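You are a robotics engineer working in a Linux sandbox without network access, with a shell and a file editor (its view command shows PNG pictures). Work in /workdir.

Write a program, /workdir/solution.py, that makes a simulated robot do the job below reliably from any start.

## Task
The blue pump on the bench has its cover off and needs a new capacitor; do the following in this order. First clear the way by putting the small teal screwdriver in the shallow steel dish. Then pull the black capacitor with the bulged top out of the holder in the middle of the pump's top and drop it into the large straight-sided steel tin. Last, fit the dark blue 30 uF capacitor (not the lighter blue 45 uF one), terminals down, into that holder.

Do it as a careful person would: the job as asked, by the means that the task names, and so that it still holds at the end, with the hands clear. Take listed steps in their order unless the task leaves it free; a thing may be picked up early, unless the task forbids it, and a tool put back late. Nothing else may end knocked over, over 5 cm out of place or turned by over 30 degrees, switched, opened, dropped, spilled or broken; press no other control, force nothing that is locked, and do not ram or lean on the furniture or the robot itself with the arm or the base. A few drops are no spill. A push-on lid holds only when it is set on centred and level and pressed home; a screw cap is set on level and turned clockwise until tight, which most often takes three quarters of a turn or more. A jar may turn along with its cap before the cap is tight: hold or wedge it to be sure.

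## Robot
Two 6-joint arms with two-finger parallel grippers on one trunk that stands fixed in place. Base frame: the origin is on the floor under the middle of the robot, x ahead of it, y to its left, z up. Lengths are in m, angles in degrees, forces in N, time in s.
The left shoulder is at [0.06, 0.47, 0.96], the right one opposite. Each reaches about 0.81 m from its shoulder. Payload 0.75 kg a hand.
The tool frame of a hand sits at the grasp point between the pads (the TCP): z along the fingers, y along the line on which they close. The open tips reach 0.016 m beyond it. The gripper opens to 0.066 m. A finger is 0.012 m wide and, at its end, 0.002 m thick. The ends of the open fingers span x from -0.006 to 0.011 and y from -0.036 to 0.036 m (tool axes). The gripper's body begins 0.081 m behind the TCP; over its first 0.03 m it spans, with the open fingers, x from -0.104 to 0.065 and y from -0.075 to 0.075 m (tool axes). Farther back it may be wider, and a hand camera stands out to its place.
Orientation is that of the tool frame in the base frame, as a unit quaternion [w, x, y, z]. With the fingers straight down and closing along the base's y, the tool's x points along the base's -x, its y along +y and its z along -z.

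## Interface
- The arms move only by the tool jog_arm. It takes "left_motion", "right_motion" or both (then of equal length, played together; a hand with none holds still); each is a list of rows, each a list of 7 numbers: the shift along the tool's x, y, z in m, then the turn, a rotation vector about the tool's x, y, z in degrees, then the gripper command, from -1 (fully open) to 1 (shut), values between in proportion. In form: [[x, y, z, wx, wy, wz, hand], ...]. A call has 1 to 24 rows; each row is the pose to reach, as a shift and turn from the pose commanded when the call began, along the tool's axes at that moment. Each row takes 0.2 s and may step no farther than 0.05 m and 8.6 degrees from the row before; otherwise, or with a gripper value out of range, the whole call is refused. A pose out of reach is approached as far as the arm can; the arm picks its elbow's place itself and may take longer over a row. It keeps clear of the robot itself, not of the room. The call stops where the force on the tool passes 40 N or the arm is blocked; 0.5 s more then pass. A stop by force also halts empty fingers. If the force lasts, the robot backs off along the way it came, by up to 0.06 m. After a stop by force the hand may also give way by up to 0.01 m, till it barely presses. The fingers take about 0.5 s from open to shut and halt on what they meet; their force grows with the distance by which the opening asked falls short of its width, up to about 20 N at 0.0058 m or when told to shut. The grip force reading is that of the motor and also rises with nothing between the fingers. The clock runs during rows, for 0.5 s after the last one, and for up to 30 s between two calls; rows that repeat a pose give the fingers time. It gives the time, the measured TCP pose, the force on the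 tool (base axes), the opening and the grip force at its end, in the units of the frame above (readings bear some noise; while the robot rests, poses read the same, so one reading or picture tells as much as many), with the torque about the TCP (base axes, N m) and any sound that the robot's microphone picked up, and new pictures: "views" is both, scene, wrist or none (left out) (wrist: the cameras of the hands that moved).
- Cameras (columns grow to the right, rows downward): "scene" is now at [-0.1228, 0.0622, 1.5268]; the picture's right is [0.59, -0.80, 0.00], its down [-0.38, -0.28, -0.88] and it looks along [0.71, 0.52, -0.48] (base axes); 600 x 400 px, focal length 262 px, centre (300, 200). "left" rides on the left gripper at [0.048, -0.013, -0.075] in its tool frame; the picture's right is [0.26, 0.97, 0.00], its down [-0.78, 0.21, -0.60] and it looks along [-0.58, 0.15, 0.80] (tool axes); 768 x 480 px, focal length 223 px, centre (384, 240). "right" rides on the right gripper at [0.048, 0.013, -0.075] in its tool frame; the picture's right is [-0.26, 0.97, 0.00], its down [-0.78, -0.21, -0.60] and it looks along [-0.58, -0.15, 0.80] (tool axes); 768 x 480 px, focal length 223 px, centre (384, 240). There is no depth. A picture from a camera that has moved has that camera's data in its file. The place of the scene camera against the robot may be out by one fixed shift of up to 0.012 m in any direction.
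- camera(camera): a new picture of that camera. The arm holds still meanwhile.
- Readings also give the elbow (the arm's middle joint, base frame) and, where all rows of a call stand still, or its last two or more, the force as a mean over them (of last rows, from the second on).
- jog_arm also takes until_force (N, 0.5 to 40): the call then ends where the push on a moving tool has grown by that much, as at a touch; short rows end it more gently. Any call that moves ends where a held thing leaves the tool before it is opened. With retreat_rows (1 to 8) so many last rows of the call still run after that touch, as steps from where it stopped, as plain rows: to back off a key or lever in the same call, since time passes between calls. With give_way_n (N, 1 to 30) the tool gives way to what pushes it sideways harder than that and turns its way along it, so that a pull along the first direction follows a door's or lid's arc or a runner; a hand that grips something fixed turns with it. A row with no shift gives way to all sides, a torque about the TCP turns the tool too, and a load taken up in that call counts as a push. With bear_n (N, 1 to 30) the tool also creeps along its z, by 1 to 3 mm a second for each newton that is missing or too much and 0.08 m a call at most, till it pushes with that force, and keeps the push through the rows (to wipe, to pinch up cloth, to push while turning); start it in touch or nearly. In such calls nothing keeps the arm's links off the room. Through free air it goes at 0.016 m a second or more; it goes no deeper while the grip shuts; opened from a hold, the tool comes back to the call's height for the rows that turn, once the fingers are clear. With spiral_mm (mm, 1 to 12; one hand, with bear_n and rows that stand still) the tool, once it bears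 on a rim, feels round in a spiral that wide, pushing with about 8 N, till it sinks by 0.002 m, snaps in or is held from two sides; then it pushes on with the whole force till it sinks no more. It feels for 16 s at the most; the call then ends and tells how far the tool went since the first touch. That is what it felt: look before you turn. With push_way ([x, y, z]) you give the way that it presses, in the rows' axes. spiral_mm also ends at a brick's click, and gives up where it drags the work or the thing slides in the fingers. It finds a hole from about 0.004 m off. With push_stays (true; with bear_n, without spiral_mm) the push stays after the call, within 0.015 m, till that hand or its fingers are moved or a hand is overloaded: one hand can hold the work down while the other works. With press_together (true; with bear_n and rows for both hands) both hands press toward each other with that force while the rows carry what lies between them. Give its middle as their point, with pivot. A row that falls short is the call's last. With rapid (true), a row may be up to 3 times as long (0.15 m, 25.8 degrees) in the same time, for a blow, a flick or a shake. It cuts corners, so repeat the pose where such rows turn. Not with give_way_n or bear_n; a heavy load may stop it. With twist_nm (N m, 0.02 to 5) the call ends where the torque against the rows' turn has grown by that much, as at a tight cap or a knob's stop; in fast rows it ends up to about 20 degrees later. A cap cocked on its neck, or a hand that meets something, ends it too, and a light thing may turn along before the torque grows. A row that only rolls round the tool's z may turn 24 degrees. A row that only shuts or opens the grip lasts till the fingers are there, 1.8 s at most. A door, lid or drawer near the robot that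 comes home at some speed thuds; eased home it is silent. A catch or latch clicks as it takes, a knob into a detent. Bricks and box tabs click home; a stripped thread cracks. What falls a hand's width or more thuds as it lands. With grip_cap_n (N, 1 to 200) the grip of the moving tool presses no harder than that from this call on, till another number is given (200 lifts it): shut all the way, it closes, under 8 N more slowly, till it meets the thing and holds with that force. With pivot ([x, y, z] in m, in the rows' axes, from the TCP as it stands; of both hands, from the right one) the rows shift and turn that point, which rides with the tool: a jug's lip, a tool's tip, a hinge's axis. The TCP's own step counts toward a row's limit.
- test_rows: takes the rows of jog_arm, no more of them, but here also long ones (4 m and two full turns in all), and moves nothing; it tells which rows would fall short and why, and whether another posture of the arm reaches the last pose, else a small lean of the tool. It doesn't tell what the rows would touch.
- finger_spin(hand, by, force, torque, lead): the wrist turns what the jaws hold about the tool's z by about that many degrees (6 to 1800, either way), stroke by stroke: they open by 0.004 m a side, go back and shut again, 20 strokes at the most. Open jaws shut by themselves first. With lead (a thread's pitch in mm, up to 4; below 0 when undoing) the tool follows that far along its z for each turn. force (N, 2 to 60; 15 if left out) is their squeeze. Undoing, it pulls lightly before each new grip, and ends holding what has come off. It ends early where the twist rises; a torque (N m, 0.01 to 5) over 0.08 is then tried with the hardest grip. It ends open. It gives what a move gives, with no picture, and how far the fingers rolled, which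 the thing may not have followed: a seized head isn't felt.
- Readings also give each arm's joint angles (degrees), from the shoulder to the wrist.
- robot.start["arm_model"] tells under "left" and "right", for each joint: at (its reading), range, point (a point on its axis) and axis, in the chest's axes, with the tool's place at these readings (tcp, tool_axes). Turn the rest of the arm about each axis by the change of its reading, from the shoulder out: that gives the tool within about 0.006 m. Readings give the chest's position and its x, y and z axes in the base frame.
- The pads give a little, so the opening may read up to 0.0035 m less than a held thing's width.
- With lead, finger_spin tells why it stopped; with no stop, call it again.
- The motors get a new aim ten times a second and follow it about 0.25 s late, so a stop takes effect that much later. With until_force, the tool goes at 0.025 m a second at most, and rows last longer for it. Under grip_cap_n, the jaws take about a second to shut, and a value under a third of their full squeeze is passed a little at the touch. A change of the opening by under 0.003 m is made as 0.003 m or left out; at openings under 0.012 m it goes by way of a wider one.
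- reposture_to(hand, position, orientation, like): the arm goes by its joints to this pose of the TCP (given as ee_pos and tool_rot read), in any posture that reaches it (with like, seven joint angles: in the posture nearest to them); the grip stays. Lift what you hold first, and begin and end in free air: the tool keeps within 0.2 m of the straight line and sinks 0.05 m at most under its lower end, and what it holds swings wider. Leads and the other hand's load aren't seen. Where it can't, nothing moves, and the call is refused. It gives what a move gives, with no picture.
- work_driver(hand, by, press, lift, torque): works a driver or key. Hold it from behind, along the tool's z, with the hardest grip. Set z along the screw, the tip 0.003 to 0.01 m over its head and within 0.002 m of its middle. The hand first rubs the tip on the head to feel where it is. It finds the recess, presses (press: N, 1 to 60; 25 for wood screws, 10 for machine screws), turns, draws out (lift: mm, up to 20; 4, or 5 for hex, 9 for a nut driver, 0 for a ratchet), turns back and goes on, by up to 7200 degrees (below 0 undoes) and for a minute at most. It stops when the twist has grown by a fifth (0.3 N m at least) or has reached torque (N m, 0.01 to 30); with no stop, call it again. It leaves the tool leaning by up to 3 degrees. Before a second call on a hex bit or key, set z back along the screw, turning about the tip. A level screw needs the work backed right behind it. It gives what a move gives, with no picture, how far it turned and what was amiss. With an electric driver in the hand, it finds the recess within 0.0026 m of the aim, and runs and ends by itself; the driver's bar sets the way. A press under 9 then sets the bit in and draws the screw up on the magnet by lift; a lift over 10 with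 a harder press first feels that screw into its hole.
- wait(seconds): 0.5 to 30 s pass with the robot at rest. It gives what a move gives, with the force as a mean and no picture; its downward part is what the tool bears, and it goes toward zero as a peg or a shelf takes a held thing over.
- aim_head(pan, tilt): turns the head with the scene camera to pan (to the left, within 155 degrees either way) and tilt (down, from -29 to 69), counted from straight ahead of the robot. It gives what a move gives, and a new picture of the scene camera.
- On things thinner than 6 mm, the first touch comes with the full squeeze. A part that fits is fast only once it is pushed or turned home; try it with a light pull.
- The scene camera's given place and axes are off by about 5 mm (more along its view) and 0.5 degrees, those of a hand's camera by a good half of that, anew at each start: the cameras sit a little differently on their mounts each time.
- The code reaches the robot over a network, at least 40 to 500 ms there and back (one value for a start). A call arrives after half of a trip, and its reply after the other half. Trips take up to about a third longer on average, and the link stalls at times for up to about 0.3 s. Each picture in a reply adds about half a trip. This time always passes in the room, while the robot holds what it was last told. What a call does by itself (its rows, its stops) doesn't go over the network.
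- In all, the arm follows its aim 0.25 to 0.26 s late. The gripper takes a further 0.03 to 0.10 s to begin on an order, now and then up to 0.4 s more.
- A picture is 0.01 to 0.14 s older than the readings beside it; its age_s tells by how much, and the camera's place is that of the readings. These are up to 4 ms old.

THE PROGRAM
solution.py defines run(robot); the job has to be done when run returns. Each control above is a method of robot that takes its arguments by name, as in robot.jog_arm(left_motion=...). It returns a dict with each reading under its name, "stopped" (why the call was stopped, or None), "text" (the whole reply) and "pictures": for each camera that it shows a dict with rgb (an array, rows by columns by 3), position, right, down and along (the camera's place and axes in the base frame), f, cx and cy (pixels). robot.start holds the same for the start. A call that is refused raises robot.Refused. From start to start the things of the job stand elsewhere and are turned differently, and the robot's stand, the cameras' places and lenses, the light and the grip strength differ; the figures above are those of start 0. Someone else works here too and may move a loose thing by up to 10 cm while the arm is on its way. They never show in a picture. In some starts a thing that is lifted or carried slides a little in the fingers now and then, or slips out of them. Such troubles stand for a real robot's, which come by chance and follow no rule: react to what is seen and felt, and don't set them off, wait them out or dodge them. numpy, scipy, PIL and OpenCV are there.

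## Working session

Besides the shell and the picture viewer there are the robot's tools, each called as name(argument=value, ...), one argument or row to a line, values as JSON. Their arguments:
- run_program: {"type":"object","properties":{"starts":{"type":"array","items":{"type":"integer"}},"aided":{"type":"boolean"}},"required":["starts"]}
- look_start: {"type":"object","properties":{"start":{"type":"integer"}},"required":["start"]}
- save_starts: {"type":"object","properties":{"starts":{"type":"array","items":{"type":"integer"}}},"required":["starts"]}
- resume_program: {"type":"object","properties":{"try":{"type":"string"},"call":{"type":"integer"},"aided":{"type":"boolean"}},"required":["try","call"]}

Start 0 reads:
t: 0.0
left_ee_pos: [0.1435, 0.7198, 1.1556]
left_tool_rot: [-0.003, 0.0, 1.0, -0.006]
left_wrist_force: [-0.5, -0.7, -1.0]
left_moment: [0.0, -0.01, 0.0]
left_gripper_width: 0.066
left_gripper_force: 0.0
left_joint angles: [-71.5, -15.0, 0.0, 87.5, -0.1, 108.3, -71.5]
left_elbow: [0.0542, 0.451, 1.2651]
right_ee_pos: [0.3006, -0.4702, 1.1584]
right_tool_rot: [-0.003, 0.002, 1.0, 0.001]
right_wrist_force: [-0.1, 0.8, -0.4]
right_moment: [0.01, -0.05, -0.01]
right_gripper_width: 0.066
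right_gripper_force: 0.0
right_joint angles: [-0.1, -19.2, 0.0, 90.7, 0.1, 108.9, 0.1]
right_elbow: [0.017, -0.47, 1.263]
chest position: [-0.0001, -0.0001, 0.9601]
chest axes: [[1.0, 0.0, 0.0], [0.0, 1.0, 0.0], [0.0, 0.0, 1.0]]
head pan, tilt: [36.5, 28.4]
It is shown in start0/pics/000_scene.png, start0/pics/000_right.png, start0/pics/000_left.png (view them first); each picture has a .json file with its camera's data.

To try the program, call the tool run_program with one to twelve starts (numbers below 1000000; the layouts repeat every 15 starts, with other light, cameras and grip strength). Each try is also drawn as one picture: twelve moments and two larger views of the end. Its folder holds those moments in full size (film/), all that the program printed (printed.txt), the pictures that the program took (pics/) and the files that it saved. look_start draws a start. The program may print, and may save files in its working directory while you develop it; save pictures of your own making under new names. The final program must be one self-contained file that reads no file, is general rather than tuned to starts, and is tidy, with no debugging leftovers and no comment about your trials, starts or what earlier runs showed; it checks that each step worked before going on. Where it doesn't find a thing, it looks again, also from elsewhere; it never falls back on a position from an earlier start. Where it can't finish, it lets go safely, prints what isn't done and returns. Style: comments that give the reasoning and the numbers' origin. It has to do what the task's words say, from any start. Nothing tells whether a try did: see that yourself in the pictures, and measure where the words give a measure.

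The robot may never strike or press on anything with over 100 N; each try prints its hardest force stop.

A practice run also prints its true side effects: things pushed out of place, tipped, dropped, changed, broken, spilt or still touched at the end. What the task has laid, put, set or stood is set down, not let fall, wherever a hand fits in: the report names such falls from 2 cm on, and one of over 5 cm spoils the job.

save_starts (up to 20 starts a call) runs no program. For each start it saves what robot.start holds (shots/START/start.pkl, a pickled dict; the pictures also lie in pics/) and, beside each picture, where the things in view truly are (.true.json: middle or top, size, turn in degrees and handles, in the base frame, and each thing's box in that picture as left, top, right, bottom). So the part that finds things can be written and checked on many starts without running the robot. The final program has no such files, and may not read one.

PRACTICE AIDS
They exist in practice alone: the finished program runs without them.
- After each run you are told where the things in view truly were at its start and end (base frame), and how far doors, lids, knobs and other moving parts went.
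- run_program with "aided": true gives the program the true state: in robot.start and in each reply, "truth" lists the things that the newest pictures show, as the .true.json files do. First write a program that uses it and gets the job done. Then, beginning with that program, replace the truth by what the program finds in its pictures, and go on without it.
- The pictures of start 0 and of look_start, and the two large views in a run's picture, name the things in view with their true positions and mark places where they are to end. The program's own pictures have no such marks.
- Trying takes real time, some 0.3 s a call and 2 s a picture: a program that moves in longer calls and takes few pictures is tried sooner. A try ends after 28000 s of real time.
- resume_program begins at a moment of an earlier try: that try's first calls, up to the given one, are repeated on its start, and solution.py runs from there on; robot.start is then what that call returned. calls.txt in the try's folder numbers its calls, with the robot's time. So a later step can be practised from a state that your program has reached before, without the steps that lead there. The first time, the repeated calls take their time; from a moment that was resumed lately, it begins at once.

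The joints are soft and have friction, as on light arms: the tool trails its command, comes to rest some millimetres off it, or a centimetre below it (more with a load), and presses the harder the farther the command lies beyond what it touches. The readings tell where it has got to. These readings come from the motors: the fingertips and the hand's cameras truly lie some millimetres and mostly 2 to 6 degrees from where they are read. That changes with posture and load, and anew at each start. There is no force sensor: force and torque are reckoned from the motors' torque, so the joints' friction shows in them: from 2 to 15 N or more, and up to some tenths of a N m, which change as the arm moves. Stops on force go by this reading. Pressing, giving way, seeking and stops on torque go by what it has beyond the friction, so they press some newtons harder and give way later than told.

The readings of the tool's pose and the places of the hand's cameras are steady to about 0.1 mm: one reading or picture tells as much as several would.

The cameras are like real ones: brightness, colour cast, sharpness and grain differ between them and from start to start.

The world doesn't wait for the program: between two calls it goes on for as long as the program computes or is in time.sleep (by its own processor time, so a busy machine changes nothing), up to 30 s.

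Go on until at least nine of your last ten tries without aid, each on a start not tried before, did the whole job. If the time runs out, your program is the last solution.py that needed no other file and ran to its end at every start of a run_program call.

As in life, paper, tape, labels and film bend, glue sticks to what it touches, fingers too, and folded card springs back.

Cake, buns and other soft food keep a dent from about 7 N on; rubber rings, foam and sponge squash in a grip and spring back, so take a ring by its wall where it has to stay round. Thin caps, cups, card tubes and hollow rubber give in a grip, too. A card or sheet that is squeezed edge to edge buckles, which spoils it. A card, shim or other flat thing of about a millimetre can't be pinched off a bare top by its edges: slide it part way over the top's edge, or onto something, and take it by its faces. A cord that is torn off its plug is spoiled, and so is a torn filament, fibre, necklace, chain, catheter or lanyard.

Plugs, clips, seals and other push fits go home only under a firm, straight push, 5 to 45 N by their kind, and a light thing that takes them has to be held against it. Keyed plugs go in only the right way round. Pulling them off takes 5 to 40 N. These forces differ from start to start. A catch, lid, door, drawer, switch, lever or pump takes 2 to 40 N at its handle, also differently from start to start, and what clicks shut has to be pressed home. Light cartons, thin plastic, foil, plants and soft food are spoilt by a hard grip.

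```bash
cd /workdir; ls -laR . | head -50; cat start0/pics/*.json; nproc; free -g; python3 -c "import cv2, scipy, numpy; print(cv2.__version__, scipy.__version__, numpy.__version__)"; pip list 2>/dev/null
```

```text
.:
total 16
drwxr-xr-x  4 agent agent 4096 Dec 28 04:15 .
drwxr-xr-x 22 root  root  4096 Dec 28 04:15 ..
drwxr-xr-x  2 agent agent 4096 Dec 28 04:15 pics
drwxr-xr-x  3 agent agent 4096 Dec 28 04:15 start0

./pics:
total 8
drwxr-xr-x 2 agent agent 4096 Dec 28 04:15 .
drwxr-xr-x 4 agent agent 4096 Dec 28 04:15 ..

./start0:
total 12
drwxr-xr-x 3 agent agent 4096 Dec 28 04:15 .
drwxr-xr-x 4 agent agent 4096 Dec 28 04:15 ..
drwxr-xr-x 2 agent agent 4096 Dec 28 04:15 pics

./start0/pics:
total 1404
drwxr-xr-x 2 agent agent   4096 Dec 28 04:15 .
drwxr-xr-x 3 agent agent   4096 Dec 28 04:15 ..
-rw-r--r-- 1 agent agent    198 Jan  1  1970 000_left.json
-rw-r--r-- 1 agent agent 560385 Jan  1  1970 000_left.png
-rw-r--r-- 1 agent agent    199 Jan  1  1970 000_right.json
-rw-r--r-- 1 agent agent 511555 Jan  1  1970 000_right.png
-rw-r--r-- 1 agent agent    199 Jan  1  1970 000_scene.json
-rw-r--r-- 1 agent agent 341387 Jan  1  1970 000_scene.png
{"position": [0.096, 0.7079, 1.2302], "right": [-0.2556, 0.9667, -0.0101], "down": [0.7793, 0.2122, 0.5896], "along": [0.5722, 0.1428, -0.8077], "f": 223.0, "cx": 384.0, "cy": 240.0, "age_s": 0.035}{"position": [0.253, -0.4575, 1.233], "right": [0.2608, 0.9654, -0.0003], "down": [0.7793, -0.2102, 0.5903], "along": [0.5698, -0.1542, -0.8071], "f": 223.0, "cx": 384.0, "cy": 240.0, "age_s": 0.038}{"position": [-0.1228, 0.0622, 1.5268], "right": [0.5945, -0.8041, 0.0], "down": [-0.3826, -0.2829, -0.8795], "along": [0.7073, 0.5229, -0.4758], "f": 261.6, "cx": 300.0, "cy": 200.0, "age_s": 0.026}2
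               total        used        free      shared  buff/cache   available
Mem:               3           0           3           0           0           3
Swap:              0           0           0
4.12.0 1.16.1 2.3.5
```

View /workdir/start0/pics/000_scene.png

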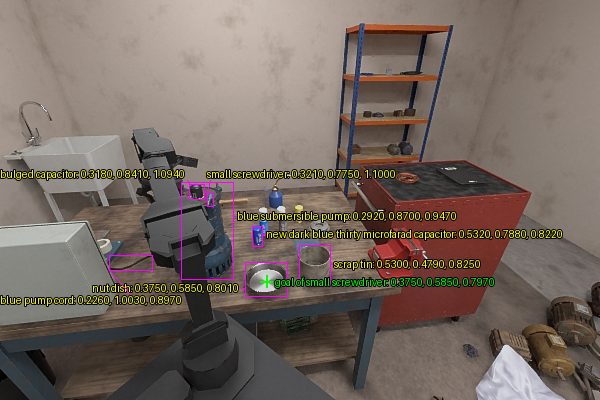

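View /workdir/start0/pics/000_left.png

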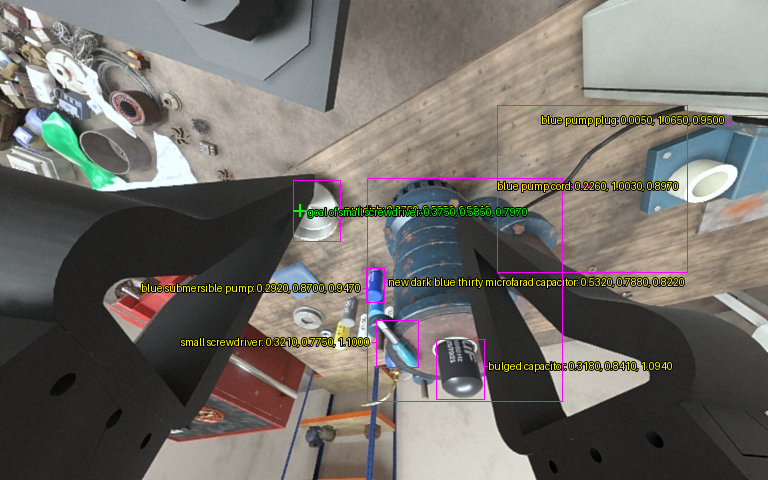

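View /workdir/start0/pics/000_right.png

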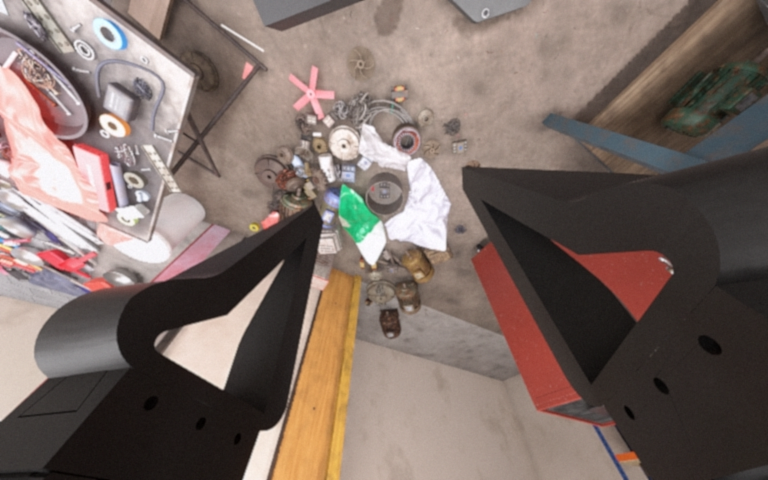

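save_starts(
  starts=[0,1,2,3,4,5,6,7,8,9,10,11,12,13,14],
)

```text
shots/0: start.pkl, pics/000_scene.true.json, pics/000_right.true.json, pics/000_left.true.json
shots/1: start.pkl, pics/000_scene.true.json, pics/000_right.true.json, pics/000_left.true.json
shots/2: start.pkl, pics/000_scene.true.json, pics/000_right.true.json, pics/000_left.true.json
shots/3: start.pkl, pics/000_scene.true.json, pics/000_right.true.json, pics/000_left.true.json
shots/4: start.pkl, pics/000_scene.true.json, pics/000_right.true.json, pics/000_left.true.json
shots/5: start.pkl, pics/000_scene.true.json, pics/000_right.true.json, pics/000_left.true.json
shots/6: start.pkl, pics/000_scene.true.json, pics/000_right.true.json, pics/000_left.true.json
shots/7: start.pkl, pics/000_scene.true.json, pics/000_right.true.json, pics/000_left.true.json
shots/8: start.pkl, pics/000_scene.true.json, pics/000_right.true.json, pics/000_left.true.json
shots/9: start.pkl, pics/000_scene.true.json, pics/000_right.true.json, pics/000_left.true.json
shots/10: start.pkl, pics/000_scene.true.json, pics/000_right.true.json, pics/000_left.true.json
shots/11: start.pkl, pics/000_scene.true.json, pics/000_right.true.json, pics/000_left.true.json
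shots/12: start.pkl, pics/000_scene.true.json, pics/000_right.true.json, pics/000_left.true.json
shots/13: start.pkl, pics/000_scene.true.json, pics/000_right.true.json, pics/000_left.true.json
shots/14: start.pkl, pics/000_scene.true.json, pics/000_right.true.json, pics/000_left.true.json
```

```bash
cd /workdir; ls shots/0 shots/0/pics; cat shots/0/pics/000_scene.true.json; echo; cat shots/0/pics/000_left.true.json; python3 -c "
import pickle
d=pickle.load(open('shots/0/start.pkl','rb'))
for k,v in d.items():
    if k=='pictures':
        for kk,vv in v.items(): print(kk,{a:(b if a!='rgb' else b.shape) for a,b in vv.items()})
    else: print(k,repr(v))
"
```

```text
shots/0:
pics
start.pkl

shots/0/pics:
000_left.json
000_left.png
000_left.true.json
000_right.json
000_right.png
000_right.true.json
000_scene.json
000_scene.png
000_scene.true.json
{"time_s": 0.0, "things": [{"name": "small screwdriver", "centre": [0.321, 0.775, 1.1], "size": [0.089, 0.014, 0.014], "yaw": -135.0, "tilt": 9, "foot_top_z": [1.092, 1.108], "box": [207, 193, 213, 206]}, {"name": "nut dish", "centre": [0.375, 0.585, 0.801], "size": [0.15, 0.146, 0.042], "yaw": -53.0, "tilt": 0, "foot_top_z": [0.78, 0.822], "box": [245, 262, 287, 296]}, {"name": "bulged capacitor", "centre": [0.318, 0.841, 1.094], "size": [0.041, 0.041, 0.09], "yaw": 175.0, "tilt": 0, "foot_top_z": [1.049, 1.139], "box": [189, 184, 204, 199]}, {"name": "scrap tin", "centre": [0.53, 0.479, 0.825], "size": [0.12, 0.12, 0.09], "yaw": -46.0, "tilt": 0, "foot_top_z": [0.78, 0.87], "box": [299, 245, 330, 284]}, {"name": "new dark blue thirty microfarad capacitor", "centre": [0.532, 0.788, 0.822], "size": [0.04, 0.04, 0.085], "yaw": -93.0, "tilt": 0, "foot_top_z": [0.78, 0.865], "box": [252, 226, 262, 246]}, {"name": "blue submersible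 pump", "centre": [0.292, 0.87, 0.947], "size": [0.258, 0.184, 0.335], "yaw": 135.0, "tilt": 0, "foot_top_z": [0.78, 1.115], "box": [181, 182, 233, 279]}, {"name": "blue pump cord", "centre": [0.226, 1.003, 0.897], "corners": [[0.011, 1.072, 0.91], [0.385, 0.908, 1.063], [0.405, 0.95, 1.026], [0.012, 1.072, 0.92]], "top_z": 1.063, "box": [109, 255, 152, 270]}, {"name": "blue pump plug", "centre": [0.005, 1.065, 0.95], "size": [0.036, 0.04, 0.04], "yaw": 135.0, "tilt": 90, "foot_top_z": [0.93, 0.97]}]}
{"time_s": 0.0, "things": [{"name": "small screwdriver", "centre": [0.321, 0.775, 1.1], "size": [0.089, 0.014, 0.014], "yaw": -135.0, "tilt": 9, "foot_top_z": [1.092, 1.108], "box": [376, 320, 418, 367]}, {"name": "nut dish", "centre": [0.375, 0.585, 0.801], "size": [0.15, 0.146, 0.042], "yaw": -53.0, "tilt": 0, "foot_top_z": [0.78, 0.822], "box": [293, 180, 340, 241]}, {"name": "bulged capacitor", "centre": [0.318, 0.841, 1.094], "size": [0.041, 0.041, 0.09], "yaw": 175.0, "tilt": 0, "foot_top_z": [1.049, 1.139], "box": [436, 339, 484, 399]}, {"name": "scrap tin", "centre": [0.53, 0.479, 0.825], "size": [0.12, 0.12, 0.09], "yaw": -46.0, "tilt": 0, "foot_top_z": [0.78, 0.87]}, {"name": "new dark blue thirty microfarad capacitor", "centre": [0.532, 0.788, 0.822], "size": [0.04, 0.04, 0.085], "yaw": -93.0, "tilt": 0, "foot_top_z": [0.78, 0.865], "box": [366, 268, 384, 302]}, {"name": "blue submersible pump", "centre": [0.292, 0.87, 0.947], "size": [0.258, 0.184, 0.335], "yaw": 135.0, "tilt": 0, "foot_top_z": [0.78, 1.115], "box": [367, 178, 562, 401]}, {"name": "blue pump cord", "centre": [0.226, 1.003, 0.897], "corners": [[0.011, 1.072, 0.91], [0.385, 0.908, 1.063], [0.405, 0.95, 1.026], [0.012, 1.072, 0.92]], "top_z": 1.063, "box": [497, 105, 687, 272]}, {"name": "blue pump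 plug", "centre": [0.005, 1.065, 0.95], "size": [0.036, 0.04, 0.04], "yaw": 135.0, "tilt": 90, "foot_top_z": [0.93, 0.97], "box": [731, 115, 768, 127]}]}stopped None
text 't: 0.0\nleft_ee_pos: [0.1435, 0.7198, 1.1556]\nleft_tool_rot: [-0.003, 0.0, 1.0, -0.006]\nleft_wrist_force: [-0.5, -0.7, -1.0]\nleft_moment: [0.0, -0.01, 0.0]\nleft_gripper_width: 0.066\nleft_gripper_force: 0.0\nleft_joint angles: [-71.5, -15.0, 0.0, 87.5, -0.1, 108.3, -71.5]\nleft_elbow: [0.0542, 0.451, 1.2651]\nright_ee_pos: [0.3006, -0.4702, 1.1584]\nright_tool_rot: [-0.003, 0.002, 1.0, 0.001]\nright_wrist_force: [-0.1, 0.8, -0.4]\nright_moment: [0.01, -0.05, -0.01]\nright_gripper_width: 0.066\nright_gripper_force: 0.0\nright_joint angles: [-0.1, -19.2, 0.0, 90.7, 0.1, 108.9, 0.1]\nright_elbow: [0.017, -0.47, 1.263]\nchest position: [-0.0001, -0.0001, 0.9601]\nchest axes: [[1.0, 0.0, 0.0], [0.0, 1.0, 0.0], [0.0, 0.0, 1.0]]\nhead pan, tilt: [36.5, 28.4]'
t 0.0
left_ee_pos [0.1435, 0.7198, 1.1556]
left_tool_rot [-0.003, 0.0, 1.0, -0.006]
left_wrist_force [-0.5, -0.7, -1.0]
left_moment [0.0, -0.01, 0.0]
left_gripper_width 0.066
left_gripper_force 0.0
left_joint angles [-71.5, -15.0, 0.0, 87.5, -0.1, 108.3, -71.5]
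left_elbow [0.0542, 0.451, 1.2651]
right_ee_pos [0.3006, -0.4702, 1.1584]
right_tool_rot [-0.003, 0.002, 1.0, 0.001]
right_wrist_force [-0.1, 0.8, -0.4]
right_moment [0.01, -0.05, -0.01]
right_gripper_width 0.066
right_gripper_force 0.0
right_joint angles [-0.1, -19.2, 0.0, 90.7, 0.1, 108.9, 0.1]
right_elbow [0.017, -0.47, 1.263]
chest position [-0.0001, -0.0001, 0.9601]
chest axes [[1.0, 0.0, 0.0], [0.0, 1.0, 0.0], [0.0, 0.0, 1.0]]
head pan, tilt [36.5, 28.4]
scene {'position': array([-0.1228,  0.0622,  1.5268]), 'right': array([ 0.5945, -0.8041,  0.    ]), 'down': array([-0.3826, -0.2829, -0.8795]), 'along': array([ 0.7073,  0.5229, -0.4758]), 'f': 261.6, 'cx': 300.0, 'cy': 200.0, 'age_s': 0.026, 'rgb': (400, 600, 3)}
right {'position': array([ 0.253 , -0.4575,  1.233 ]), 'right': array([ 2.608e-01,  9.654e-01, -3.000e-04]), 'down': array([ 0.7793, -0.2102,  0.5903]), 'along': array([ 0.5698, -0.1542, -0.8071]), 'f': 223.0, 'cx': 384.0, 'cy': 240.0, 'age_s': 0.038, 'rgb': (480, 768, 3)}
left {'position': array([0.096 , 0.7079, 1.2302]), 'right': array([-0.2556,  0.9667, -0.0101]), 'down': array([0.7793, 0.2122, 0.5896]), 'along': array([ 0.5722,  0.1428, -0.8077]), 'f': 223.0, 'cx': 384.0, 'cy': 240.0, 'age_s': 0.035, 'rgb': (480, 768, 3)}
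arm_model {'left': {'at': [-71.49, -15.0, 0.0, 87.51, -0.06, 108.27, -71.55], 'range': [[-175.0, 175.0], [-104.0, 70.0], [0.0, 0.0], [2.0, 178.0], [-175.0, 175.0], [-105.0, 126.0], [-175.0, 175.0]], 'point': [[0.06, 0.47, -0.0481], [0.06, 0.47, 0.0], [0.06, 0.47, 0.0], [0.0536, 0.4509, 0.3052], [0.1142, 0.6318, 0.3653], [0.1445, 0.7223, 0.3953], [0.1439, 0.721, 0.2906]], 'axis': [[0.0, 0.0, -1.0], [-0.9483, 0.3175, 0.0], [0.0, 0.0, 0.0], [-0.9483, 0.3175, 0.0], [-0.3028, -0.9045, -0.3005], [-0.9484, 0.3172, 0.0009], [0.0052, 0.0126, 0.9999]], 'slides': [False, False, False, False, False, False, False], 'tcp': [0.1435, 0.7198, 0.1956], 'tool_axes': [[-1.0, -0.0001, 0.0044], [-0.0001, 0.9999, -0.0126], [-0.0044, -0.0126, -0.9999]]}, 'right': {'at': [-0.09, -19.24, 0.0, 90.73, 0.06, 108.9, 0.13], 'range': [[-175.0, 175.0], [-104.0, 70.0], [0.0, 0.0], [2.0, 178.0], [-175.0, 175.0], [-105.0, 126.0], [-175.0, 175.0]], 'point': [[0.06, -0.47, -0.048], [0.06, -0.47, 0.0], [0.06, -0.47, 0.0], [0.0174, -0.4699, 0.3029], [0.207, -0.4702, 0.3664], [0.3019, -0.4704, 0.3981], [0.3011, -0.4703, 0.2934]], 'axis': [[0.0, 0.0, 1.0], [0.0016, 1.0, 0.0], [0.0, 0.0, 0.0], [0.0016, 1.0, 0.0], [0.9483, -0.0015, 0.3174], [0.0012, 1.0, 0.0011], [-0.0069, 0.0011, -1.0]], 'slides': [False, False, False, False, False, False, False], 'tcp': [0.3006, -0.4702, 0.1984], 'tool_axes': [[-1.0, 0.0043, 0.0061], [0.0043, 1.0, 0.0011], [-0.0061, 0.0011, -1.0]]}}
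```

```bash
cd /workdir; cat > ov.py <<'E'
import pickle,json,numpy as np
from PIL import Image
ims=[]
for s in range(15):
    d=pickle.load(open(f'shots/{s}/start.pkl','rb'))
    print('--',s,d['left_ee_pos'],d['right_ee_pos'],d['head pan, tilt'],d['chest position'],d['pictures']['scene']['position'],d['pictures']['scene']['f'],d['pictures']['left']['f'],d['pictures']['right']['f'])
    T={}
    for c in ['scene','left','right']:
        for t in json.load(open(f'shots/{s}/pics/000_{c}.true.json'))['things']:
            T[t['name']]=t
    for n,t in T.items():
        if 'cord' in n or 'plug' in n: continue
        print('   ',n[:22].ljust(22),t['centre'],t['size'],t['yaw'],t['tilt'],t['foot_top_z'])
    ims.append(d['pictures']['scene']['rgb'])
for k in range(0,15,6):
    sub=ims[k:k+6]
    while len(sub)<6: sub.append(ims[0]*0)
    Image.fromarray(np.vstack([np.hstack(sub[:3]),np.hstack(sub[3:])])).save(f'pics/ov{k}.png')
E
python3 ov.py
```

```text
-- 0 [0.1435, 0.7198, 1.1556] [0.3006, -0.4702, 1.1584] [36.5, 28.4] [-0.0001, -0.0001, 0.9601] [-0.1228  0.0622  1.5268] 261.6 223.0 223.0
    small screwdriver      [0.321, 0.775, 1.1] [0.089, 0.014, 0.014] -135.0 9 [1.092, 1.108]
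    nut dish               [0.375, 0.585, 0.801] [0.15, 0.146, 0.042] -53.0 0 [0.78, 0.822]
    bulged capacitor       [0.318, 0.841, 1.094] [0.041, 0.041, 0.09] 175.0 0 [1.049, 1.139]
    scrap tin              [0.53, 0.479, 0.825] [0.12, 0.12, 0.09] -46.0 0 [0.78, 0.87]
    new dark blue thirty m [0.532, 0.788, 0.822] [0.04, 0.04, 0.085] -93.0 0 [0.78, 0.865]
    blue submersible pump  [0.292, 0.87, 0.947] [0.258, 0.184, 0.335] 135.0 0 [0.78, 1.115]
-- 1 [0.3003, 0.4697, 1.1579] [0.3006, -0.4702, 1.1577] [0.7, 44.2] [-0.0, 0.0001, 0.9599] [-1.1390e-01  1.1000e-03  1.4993e+00] 230.4 223.0 223.0
    small screwdriver      [0.475, 0.021, 1.1] [0.089, 0.014, 0.014] 180.0 9 [1.092, 1.108]
    nut dish               [0.379, -0.133, 0.801] [0.15, 0.146, 0.042] 3.0 0 [0.78, 0.822]
    bulged capacitor       [0.52, 0.07, 1.094] [0.041, 0.041, 0.09] 130.0 0 [1.049, 1.139]
    scrap tin              [0.406, -0.333, 0.825] [0.12, 0.12, 0.09] -50.0 0 [0.78, 0.87]
    new dark blue thirty m [0.556, -0.172, 0.822] [0.04, 0.04, 0.085] 130.0 0 [0.78, 0.865]Traceback (most recent call last):
  File "/workdir/ov.py", line 13, in <module>
    print('   ',n[:22].ljust(22),t['centre'],t['size'],t['yaw'],t['tilt'],t['foot_top_z'])
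                                             ~^^^^^^^^
KeyError: 'size'
```

View /workdir/pics/ov0.png

```text
The path /workdir/pics/ov0.png does not exist. Please provide a valid path.
```

View /workdir/pics/ov6.png

```text
The path /workdir/pics/ov6.png does not exist. Please provide a valid path.
```

```bash
cd /workdir; sed -i "s/print('   ',n\[:22\].ljust(22),t\['centre'\],t\['size'\],t\['yaw'\],t\['tilt'\],t\['foot_top_z'\])/print('   ',n[:22].ljust(22),t['centre'],t.get('size'),t.get('yaw'),t.get('tilt'),t.get('foot_top_z'),t.get('corners',''))/" ov.py; python3 ov.py
```

```text
-- 0 [0.1435, 0.7198, 1.1556] [0.3006, -0.4702, 1.1584] [36.5, 28.4] [-0.0001, -0.0001, 0.9601] [-0.1228  0.0622  1.5268] 261.6 223.0 223.0
    small screwdriver      [0.321, 0.775, 1.1] [0.089, 0.014, 0.014] -135.0 9 [1.092, 1.108] 
    nut dish               [0.375, 0.585, 0.801] [0.15, 0.146, 0.042] -53.0 0 [0.78, 0.822] 
    bulged capacitor       [0.318, 0.841, 1.094] [0.041, 0.041, 0.09] 175.0 0 [1.049, 1.139] 
    scrap tin              [0.53, 0.479, 0.825] [0.12, 0.12, 0.09] -46.0 0 [0.78, 0.87] 
    new dark blue thirty m [0.532, 0.788, 0.822] [0.04, 0.04, 0.085] -93.0 0 [0.78, 0.865] 
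    blue submersible pump  [0.292, 0.87, 0.947] [0.258, 0.184, 0.335] 135.0 0 [0.78, 1.115] 
-- 1 [0.3003, 0.4697, 1.1579] [0.3006, -0.4702, 1.1577] [0.7, 44.2] [-0.0, 0.0001, 0.9599] [-1.1390e-01  1.1000e-03  1.4993e+00] 230.4 223.0 223.0
    small screwdriver      [0.475, 0.021, 1.1] [0.089, 0.014, 0.014] 180.0 9 [1.092, 1.108] 
    nut dish               [0.379, -0.133, 0.801] [0.15, 0.146, 0.042] 3.0 0 [0.78, 0.822] 
    bulged capacitor       [0.52, 0.07, 1.094] [0.041, 0.041, 0.09] 130.0 0 [1.049, 1.139] 
    scrap tin              [0.406, -0.333, 0.825] [0.12, 0.12, 0.09] -50.0 0 [0.78, 0.87] 
    new dark blue thirty m [0.556, -0.172, 0.822] [0.04, 0.04, 0.085] 130.0 0 [0.78, 0.865] 
    vice jaw               [0.42, -0.705, 0.85] None None None None 
-- 2 [0.3001, 0.4697, 1.1579] [0.3005, -0.4694, 1.1583] [-14.4, 45.0] [0.0002, -0.0, 0.9601] [-0.1175 -0.023   1.4981] 260.6 223.0 223.0
    small screwdriver      [0.475, 0.121, 1.1] [0.089, 0.014, 0.014] 180.0 9 [1.092, 1.108] 
    nut dish               [0.385, -0.02, 0.801] [0.15, 0.146, 0.042] 90.0 0 [0.78, 0.822] 
    bulged capacitor       [0.52, 0.17, 1.094] [0.041, 0.041, 0.09] 130.0 0 [1.049, 1.139] 
    scrap tin              [0.388, -0.198, 0.825] [0.12, 0.12, 0.09] 20.0 0 [0.78, 0.87] 
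    new dark blue thirty m [0.566, -0.114, 0.822] [0.04, 0.04, 0.085] 161.0 0 [0.78, 0.865] 
    vice jaw               [0.42, -0.605, 0.85] None None None None 
    vice screw bar         [0.42, -0.68, 0.826] None None None None 
    blue submersible pump  [0.522, 0.209, 0.947] [0.258, 0.184, 0.335] 90.0 0 [0.78, 1.115] 
-- 3 [0.3005, 0.4704, 1.1578] [0.3005, -0.4696, 1.1582] [-13.9, 43.7] [-0.0001, -0.0, 0.96] [-0.1162 -0.0225  1.5001] 304.3 223.0 223.0
    small screwdriver      [0.475, 0.021, 1.1] [0.089, 0.014, 0.014] 180.0 9 [1.092, 1.108] 
    nut dish               [0.365, -0.116, 0.801] [0.15, 0.146, 0.042] -84.0 0 [0.78, 0.822] 
    bulged capacitor       [0.52, 0.07, 1.094] [0.041, 0.041, 0.09] 130.0 0 [1.049, 1.139] 
    scrap tin              [0.403, -0.315, 0.825] [0.12, 0.12, 0.09] 131.0 0 [0.78, 0.87] 
    new dark blue thirty m [0.567, -0.152, 0.822] [0.04, 0.04, 0.085] 26.0 0 [0.78, 0.865] 
    vice jaw               [0.42, -0.705, 0.85] None None None None 
-- 4 [0.3005, 0.47, 1.1579] [0.3005, -0.4702, 1.1586] [-1.6, 45.1] [0.0, 0.0001, 0.96] [-0.1148 -0.0027  1.4978] 290.9 223.0 223.0
    small screwdriver      [0.525, 0.221, 1.1] [0.089, 0.014, 0.014] 180.0 9 [1.092, 1.108] 
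    nut dish               [0.435, 0.08, 0.801] [0.15, 0.146, 0.042] 90.0 0 [0.78, 0.822] 
    bulged capacitor       [0.57, 0.27, 1.094] [0.041, 0.041, 0.09] 130.0 0 [1.049, 1.139] 
    scrap tin              [0.476, -0.132, 0.825] [0.12, 0.12, 0.09] -96.0 0 [0.78, 0.87] 
    new dark blue thirty m [0.575, 0.133, 0.822] [0.04, 0.04, 0.085] 116.0 0 [0.78, 0.865] 
    vice jaw               [0.47, -0.505, 0.85] None None None None 
    vice screw bar         [0.47, -0.58, 0.826] None None None None 
    blue submersible pump  [0.572, 0.309, 0.947] [0.258, 0.184, 0.335] 90.0 0 [0.78, 1.115] 
-- 5 [0.1437, 0.7202, 1.155] [0.3004, -0.4701, 1.1585] [35.7, 43.2] [-0.0002, -0.0001, 0.9599] [-0.1306  0.0549  1.5009] 257.2 223.0 223.0
    small screwdriver      [0.321, 0.775, 1.1] [0.089, 0.014, 0.014] -135.0 9 [1.092, 1.108] 
    nut dish               [0.344, 0.594, 0.801] [0.15, 0.146, 0.042] -47.0 0 [0.78, 0.822] 
    bulged capacitor       [0.318, 0.841, 1.094] [0.041, 0.041, 0.09] 175.0 0 [1.049, 1.139] 
    scrap tin              [0.522, 0.502, 0.825] [0.12, 0.12, 0.09] -53.0 0 [0.78, 0.87] 
    new dark blue thirty m [0.503, 0.655, 0.822] [0.04, 0.04, 0.085] 116.0 0 [0.78, 0.865] 
    blue submersible pump  [0.292, 0.87, 0.947] [0.258, 0.184, 0.335] 135.0 0 [0.78, 1.115] 
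-- 6 [0.3001, 0.4697, 1.1584] [0.3005, -0.4701, 1.1584] [5.2, 39.4] [0.0, 0.0001, 0.9602] [-0.1099  0.0088  1.5074] 253.3 223.0 223.0
    small screwdriver      [0.525, 0.171, 1.1] [0.089, 0.014, 0.014] 180.0 9 [1.092, 1.108] 
    nut dish               [0.459, 0.029, 0.801] [0.15, 0.146, 0.042] -93.0 0 [0.78, 0.822] 
    bulged capacitor       [0.57, 0.22, 1.094] [0.041, 0.041, 0.09] 130.0 0 [1.049, 1.139] 
    scrap tin              [0.419, -0.146, 0.825] [0.12, 0.12, 0.09] 70.0 0 [0.78, 0.87] 
    new dark blue thirty m [0.608, 0.075, 0.822] [0.04, 0.04, 0.085] -82.0 0 [0.78, 0.865] 
    vice jaw               [0.47, -0.555, 0.85] None None None None 
    vice screw bar         [0.47, -0.63, 0.826] None None None None 
    blue submersible pump  [0.572, 0.259, 0.947] [0.258, 0.184, 0.335] 90.0 0 [0.78, 1.115] 
-- 7 [0.3, 0.4699, 1.1582] [0.3003, -0.47, 1.1584] [47.6, 28.7] [-0.0001, 0.0001, 0.96] [-0.1365  0.0772  1.5263] 294.2 223.0 223.0
    small screwdriver      [0.392, 0.705, 1.1] [0.089, 0.014, 0.014] -135.0 9 [1.092, 1.108] 
    nut dish               [0.428, 0.541, 0.801] [0.15, 0.146, 0.042] 135.0 0 [0.78, 0.822] 
    bulged capacitor       [0.389, 0.771, 1.094] [0.041, 0.041, 0.09] 175.0 0 [1.049, 1.139] 
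    scrap tin              [0.604, 0.417, 0.825] [0.12, 0.12, 0.09] -47.0 0 [0.78, 0.87] 
    new dark blue thirty m [0.576, 0.675, 0.822] [0.04, 0.04, 0.085] -158.0 0 [0.78, 0.865] 
    blue submersible pump  [0.363, 0.8, 0.947] [0.258, 0.184, 0.335] 135.0 0 [0.78, 1.115] 
-- 8 [0.3003, 0.4701, 1.1581] [0.3007, -0.4697, 1.1585] [49.7, 43.5] [0.0001, 0.0001, 0.96] [-0.1463  0.0715  1.5005] 287.6 223.0 223.0
    small screwdriver      [0.321, 0.775, 1.1] [0.089, 0.014, 0.014] -135.0 9 [1.092, 1.108] 
    nut dish               [0.378, 0.617, 0.801] [0.15, 0.146, 0.042] 61.0 0 [0.78, 0.822] 
    bulged capacitor       [0.318, 0.841, 1.094] [0.041, 0.041, 0.09] 175.0 0 [1.049, 1.139] 
    scrap tin              [0.478, 0.453, 0.825] [0.12, 0.12, 0.09] 165.0 0 [0.78, 0.87] 
    new dark blue thirty m [0.615, 0.694, 0.822] [0.04, 0.04, 0.085] -110.0 0 [0.78, 0.865] 
-- 9 [0.3004, 0.4704, 1.1578] [0.3004, -0.4702, 1.1583] [3.9, 42.5] [-0.0001, -0.0001, 0.96] [-0.1125  0.0065  1.5021] 281.2 223.0 223.0
    small screwdriver      [0.475, 0.221, 1.1] [0.089, 0.014, 0.014] 180.0 9 [1.092, 1.108] 
    nut dish               [0.369, 0.075, 0.801] [0.15, 0.146, 0.042] -165.0 0 [0.78, 0.822] 
    bulged capacitor       [0.52, 0.27, 1.094] [0.041, 0.041, 0.09] 130.0 0 [1.049, 1.139] 
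    scrap tin              [0.399, -0.112, 0.825] [0.12, 0.12, 0.09] 71.0 0 [0.78, 0.87] 
    new dark blue thirty m [0.568, 0.01, 0.822] [0.04, 0.04, 0.085] -115.0 0 [0.78, 0.865] 
    vice jaw               [0.42, -0.505, 0.85] None None None None 
    vice screw bar         [0.42, -0.58, 0.826] None None None None 
    blue submersible pump  [0.522, 0.309, 0.947] [0.258, 0.184, 0.335] 90.0 0 [0.78, 1.115] 
-- 10 [0.1435, 0.72, 1.155] [0.3004, -0.4699, 1.1584] [32.5, 16.6] [0.0002, 0.0, 0.9599] [-0.1157  0.0582  1.5489] 231.0 223.0 223.0
    small screwdriver      [0.463, 0.775, 1.1] [0.089, 0.014, 0.014] -135.0 9 [1.092, 1.108] 
    nut dish               [0.522, 0.632, 0.801] [0.15, 0.146, 0.042] -49.0 0 [0.78, 0.822] 
    bulged capacitor       [0.46, 0.841, 1.094] [0.041, 0.041, 0.09] 175.0 0 [1.049, 1.139] 
    scrap tin              [0.647, 0.5, 0.825] [0.12, 0.12, 0.09] -162.0 0 [0.78, 0.87] 
    new dark blue thirty m [0.712, 0.759, 0.822] [0.04, 0.04, 0.085] -161.0 0 [0.78, 0.865] 
    blue submersible pump  [0.433, 0.87, 0.947] [0.258, 0.184, 0.335] 135.0 0 [0.78, 1.115] 
-- 11 [0.2999, 0.4705, 1.158] [0.3003, -0.47, 1.1579] [50.7, 36.1] [0.0004, 0.0001, 0.9599] [-0.1436  0.0773  1.513 ] 289.2 223.0 223.0
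    small screwdriver      [0.392, 0.705, 1.1] [0.089, 0.014, 0.014] -135.0 9 [1.092, 1.108] 
    nut dish               [0.45, 0.559, 0.801] [0.15, 0.146, 0.042] -144.0 0 [0.78, 0.822] 
    bulged capacitor       [0.389, 0.771, 1.094] [0.041, 0.041, 0.09] 175.0 0 [1.049, 1.139] 
    scrap tin              [0.559, 0.373, 0.825] [0.12, 0.12, 0.09] -20.0 0 [0.78, 0.87] 
    new dark blue thirty m [0.593, 0.651, 0.822] [0.04, 0.04, 0.085] 101.0 0 [0.78, 0.865] 
    blue submersible pump  [0.363, 0.8, 0.947] [0.258, 0.184, 0.335] 135.0 0 [0.78, 1.115] 
-- 12 [0.3004, 0.4705, 1.1581] [0.3003, -0.4702, 1.1582] [2.9, 50.5] [-0.0, 0.0001, 0.9602] [-0.1207  0.0044  1.4895] 278.5 223.0 223.0
    small screwdriver      [0.475, 0.121, 1.1] [0.089, 0.014, 0.014] 180.0 9 [1.092, 1.108] 
    nut dish               [0.393, -0.057, 0.801] [0.15, 0.146, 0.042] 72.0 0 [0.78, 0.822] 
    bulged capacitor       [0.52, 0.17, 1.094] [0.041, 0.041, 0.09] 130.0 0 [1.049, 1.139] 
    scrap tin              [0.421, -0.231, 0.825] [0.12, 0.12, 0.09] 91.0 0 [0.78, 0.87] 
    new dark blue thirty m [0.541, -0.017, 0.822] [0.04, 0.04, 0.085] 43.0 0 [0.78, 0.865] 
    vice jaw               [0.42, -0.605, 0.85] None None None None 
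    vice screw bar         [0.42, -0.68, 0.826] None None None None 
    blue submersible pump  [0.522, 0.209, 0.947] [0.258, 0.184, 0.335] 90.0 0 [0.78, 1.115] 
-- 13 [0.2999, 0.4697, 1.1584] [0.3005, -0.4699, 1.158] [54.7, 39.7] [0.0001, -0.0001, 0.9603] [-0.1509  0.0794  1.5068] 241.0 223.0 223.0
    nut dish               [0.449, 0.627, 0.801] [0.15, 0.146, 0.042] -125.0 0 [0.78, 0.822] 
    scrap tin              [0.587, 0.503, 0.825] [0.12, 0.12, 0.09] -107.0 0 [0.78, 0.87] 
    new dark blue thirty m [0.649, 0.692, 0.822] [0.04, 0.04, 0.085] -93.0 0 [0.78, 0.865] 
-- 14 [0.3003, 0.4703, 1.1583] [0.3004, -0.4702, 1.1579] [-15.3, 42.2] [0.0, 0.0, 0.9598] [-0.1154 -0.0251  1.5026] 263.9 223.0 223.0
    small screwdriver      [0.525, -0.029, 1.1] [0.089, 0.014, 0.014] 180.0 9 [1.092, 1.108] 
    nut dish               [0.444, -0.159, 0.801] [0.15, 0.146, 0.042] 179.0 0 [0.78, 0.822] 
    bulged capacitor       [0.57, 0.02, 1.094] [0.041, 0.041, 0.09] 130.0 0 [1.049, 1.139] 
    scrap tin              [0.458, -0.349, 0.825] [0.12, 0.12, 0.09] 105.0 0 [0.78, 0.87] 
    new dark blue thirty m [0.586, -0.268, 0.822] [0.04, 0.04, 0.085] -76.0 0 [0.78, 0.865] 
```

View /workdir/pics/ov0.png

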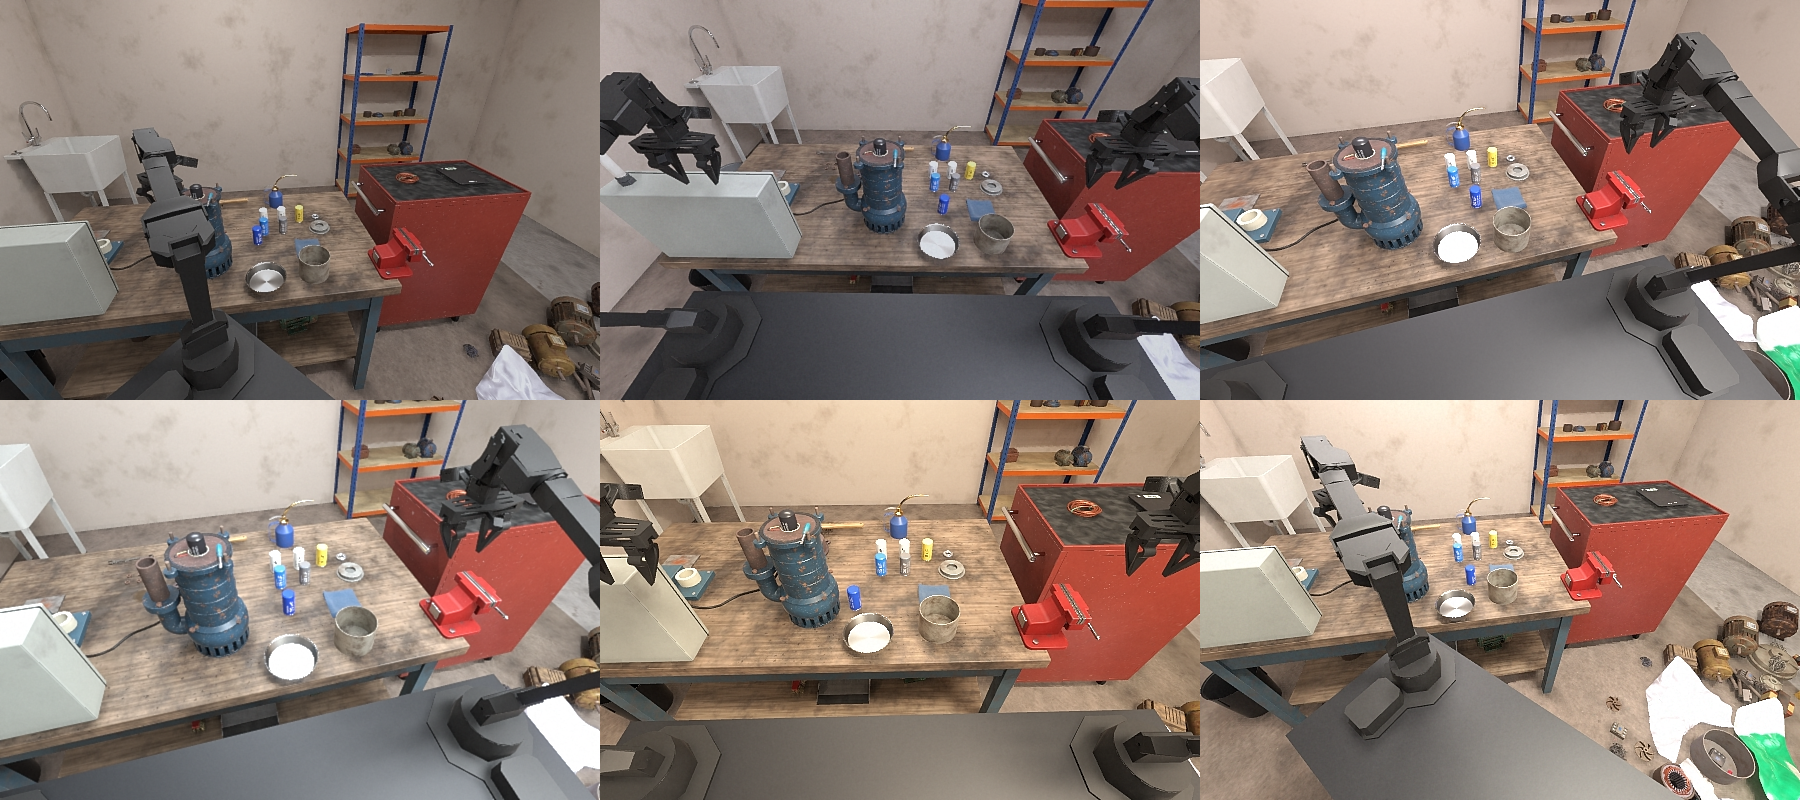

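View /workdir/pics/ov6.png

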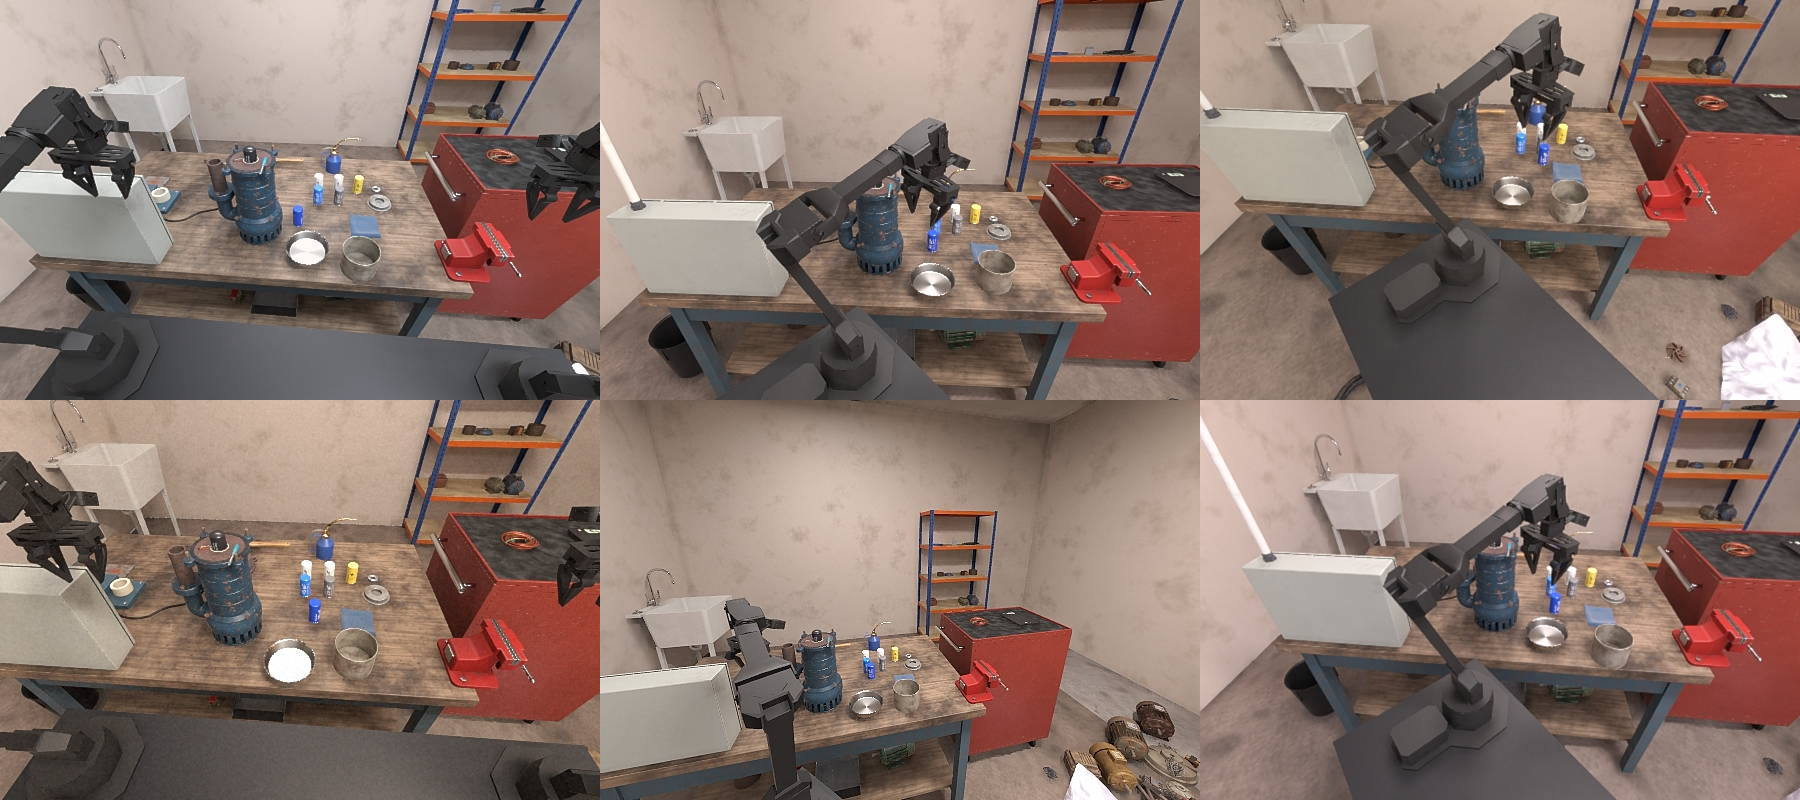

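```bash
cd /workdir; python3 -c "
import pickle,numpy as np,cv2
from PIL import Image
d=pickle.load(open('shots/0/start.pkl','rb'))
a=d['pictures']['left']['rgb'][150:450,280:620]
Image.fromarray(cv2.resize(a,None,fx=3.5,fy=3.5,interpolation=cv2.INTER_CUBIC)).save('pics/z0.png')
d=pickle.load(open('shots/3/start.pkl','rb'))
a=d['pictures']['scene']['rgb'][80:300,120:420]
Image.fromarray(cv2.resize(a,None,fx=4.5,fy=4.5,interpolation=cv2.INTER_CUBIC)).save('pics/z1.png')
"
```

```text
(no output)
```

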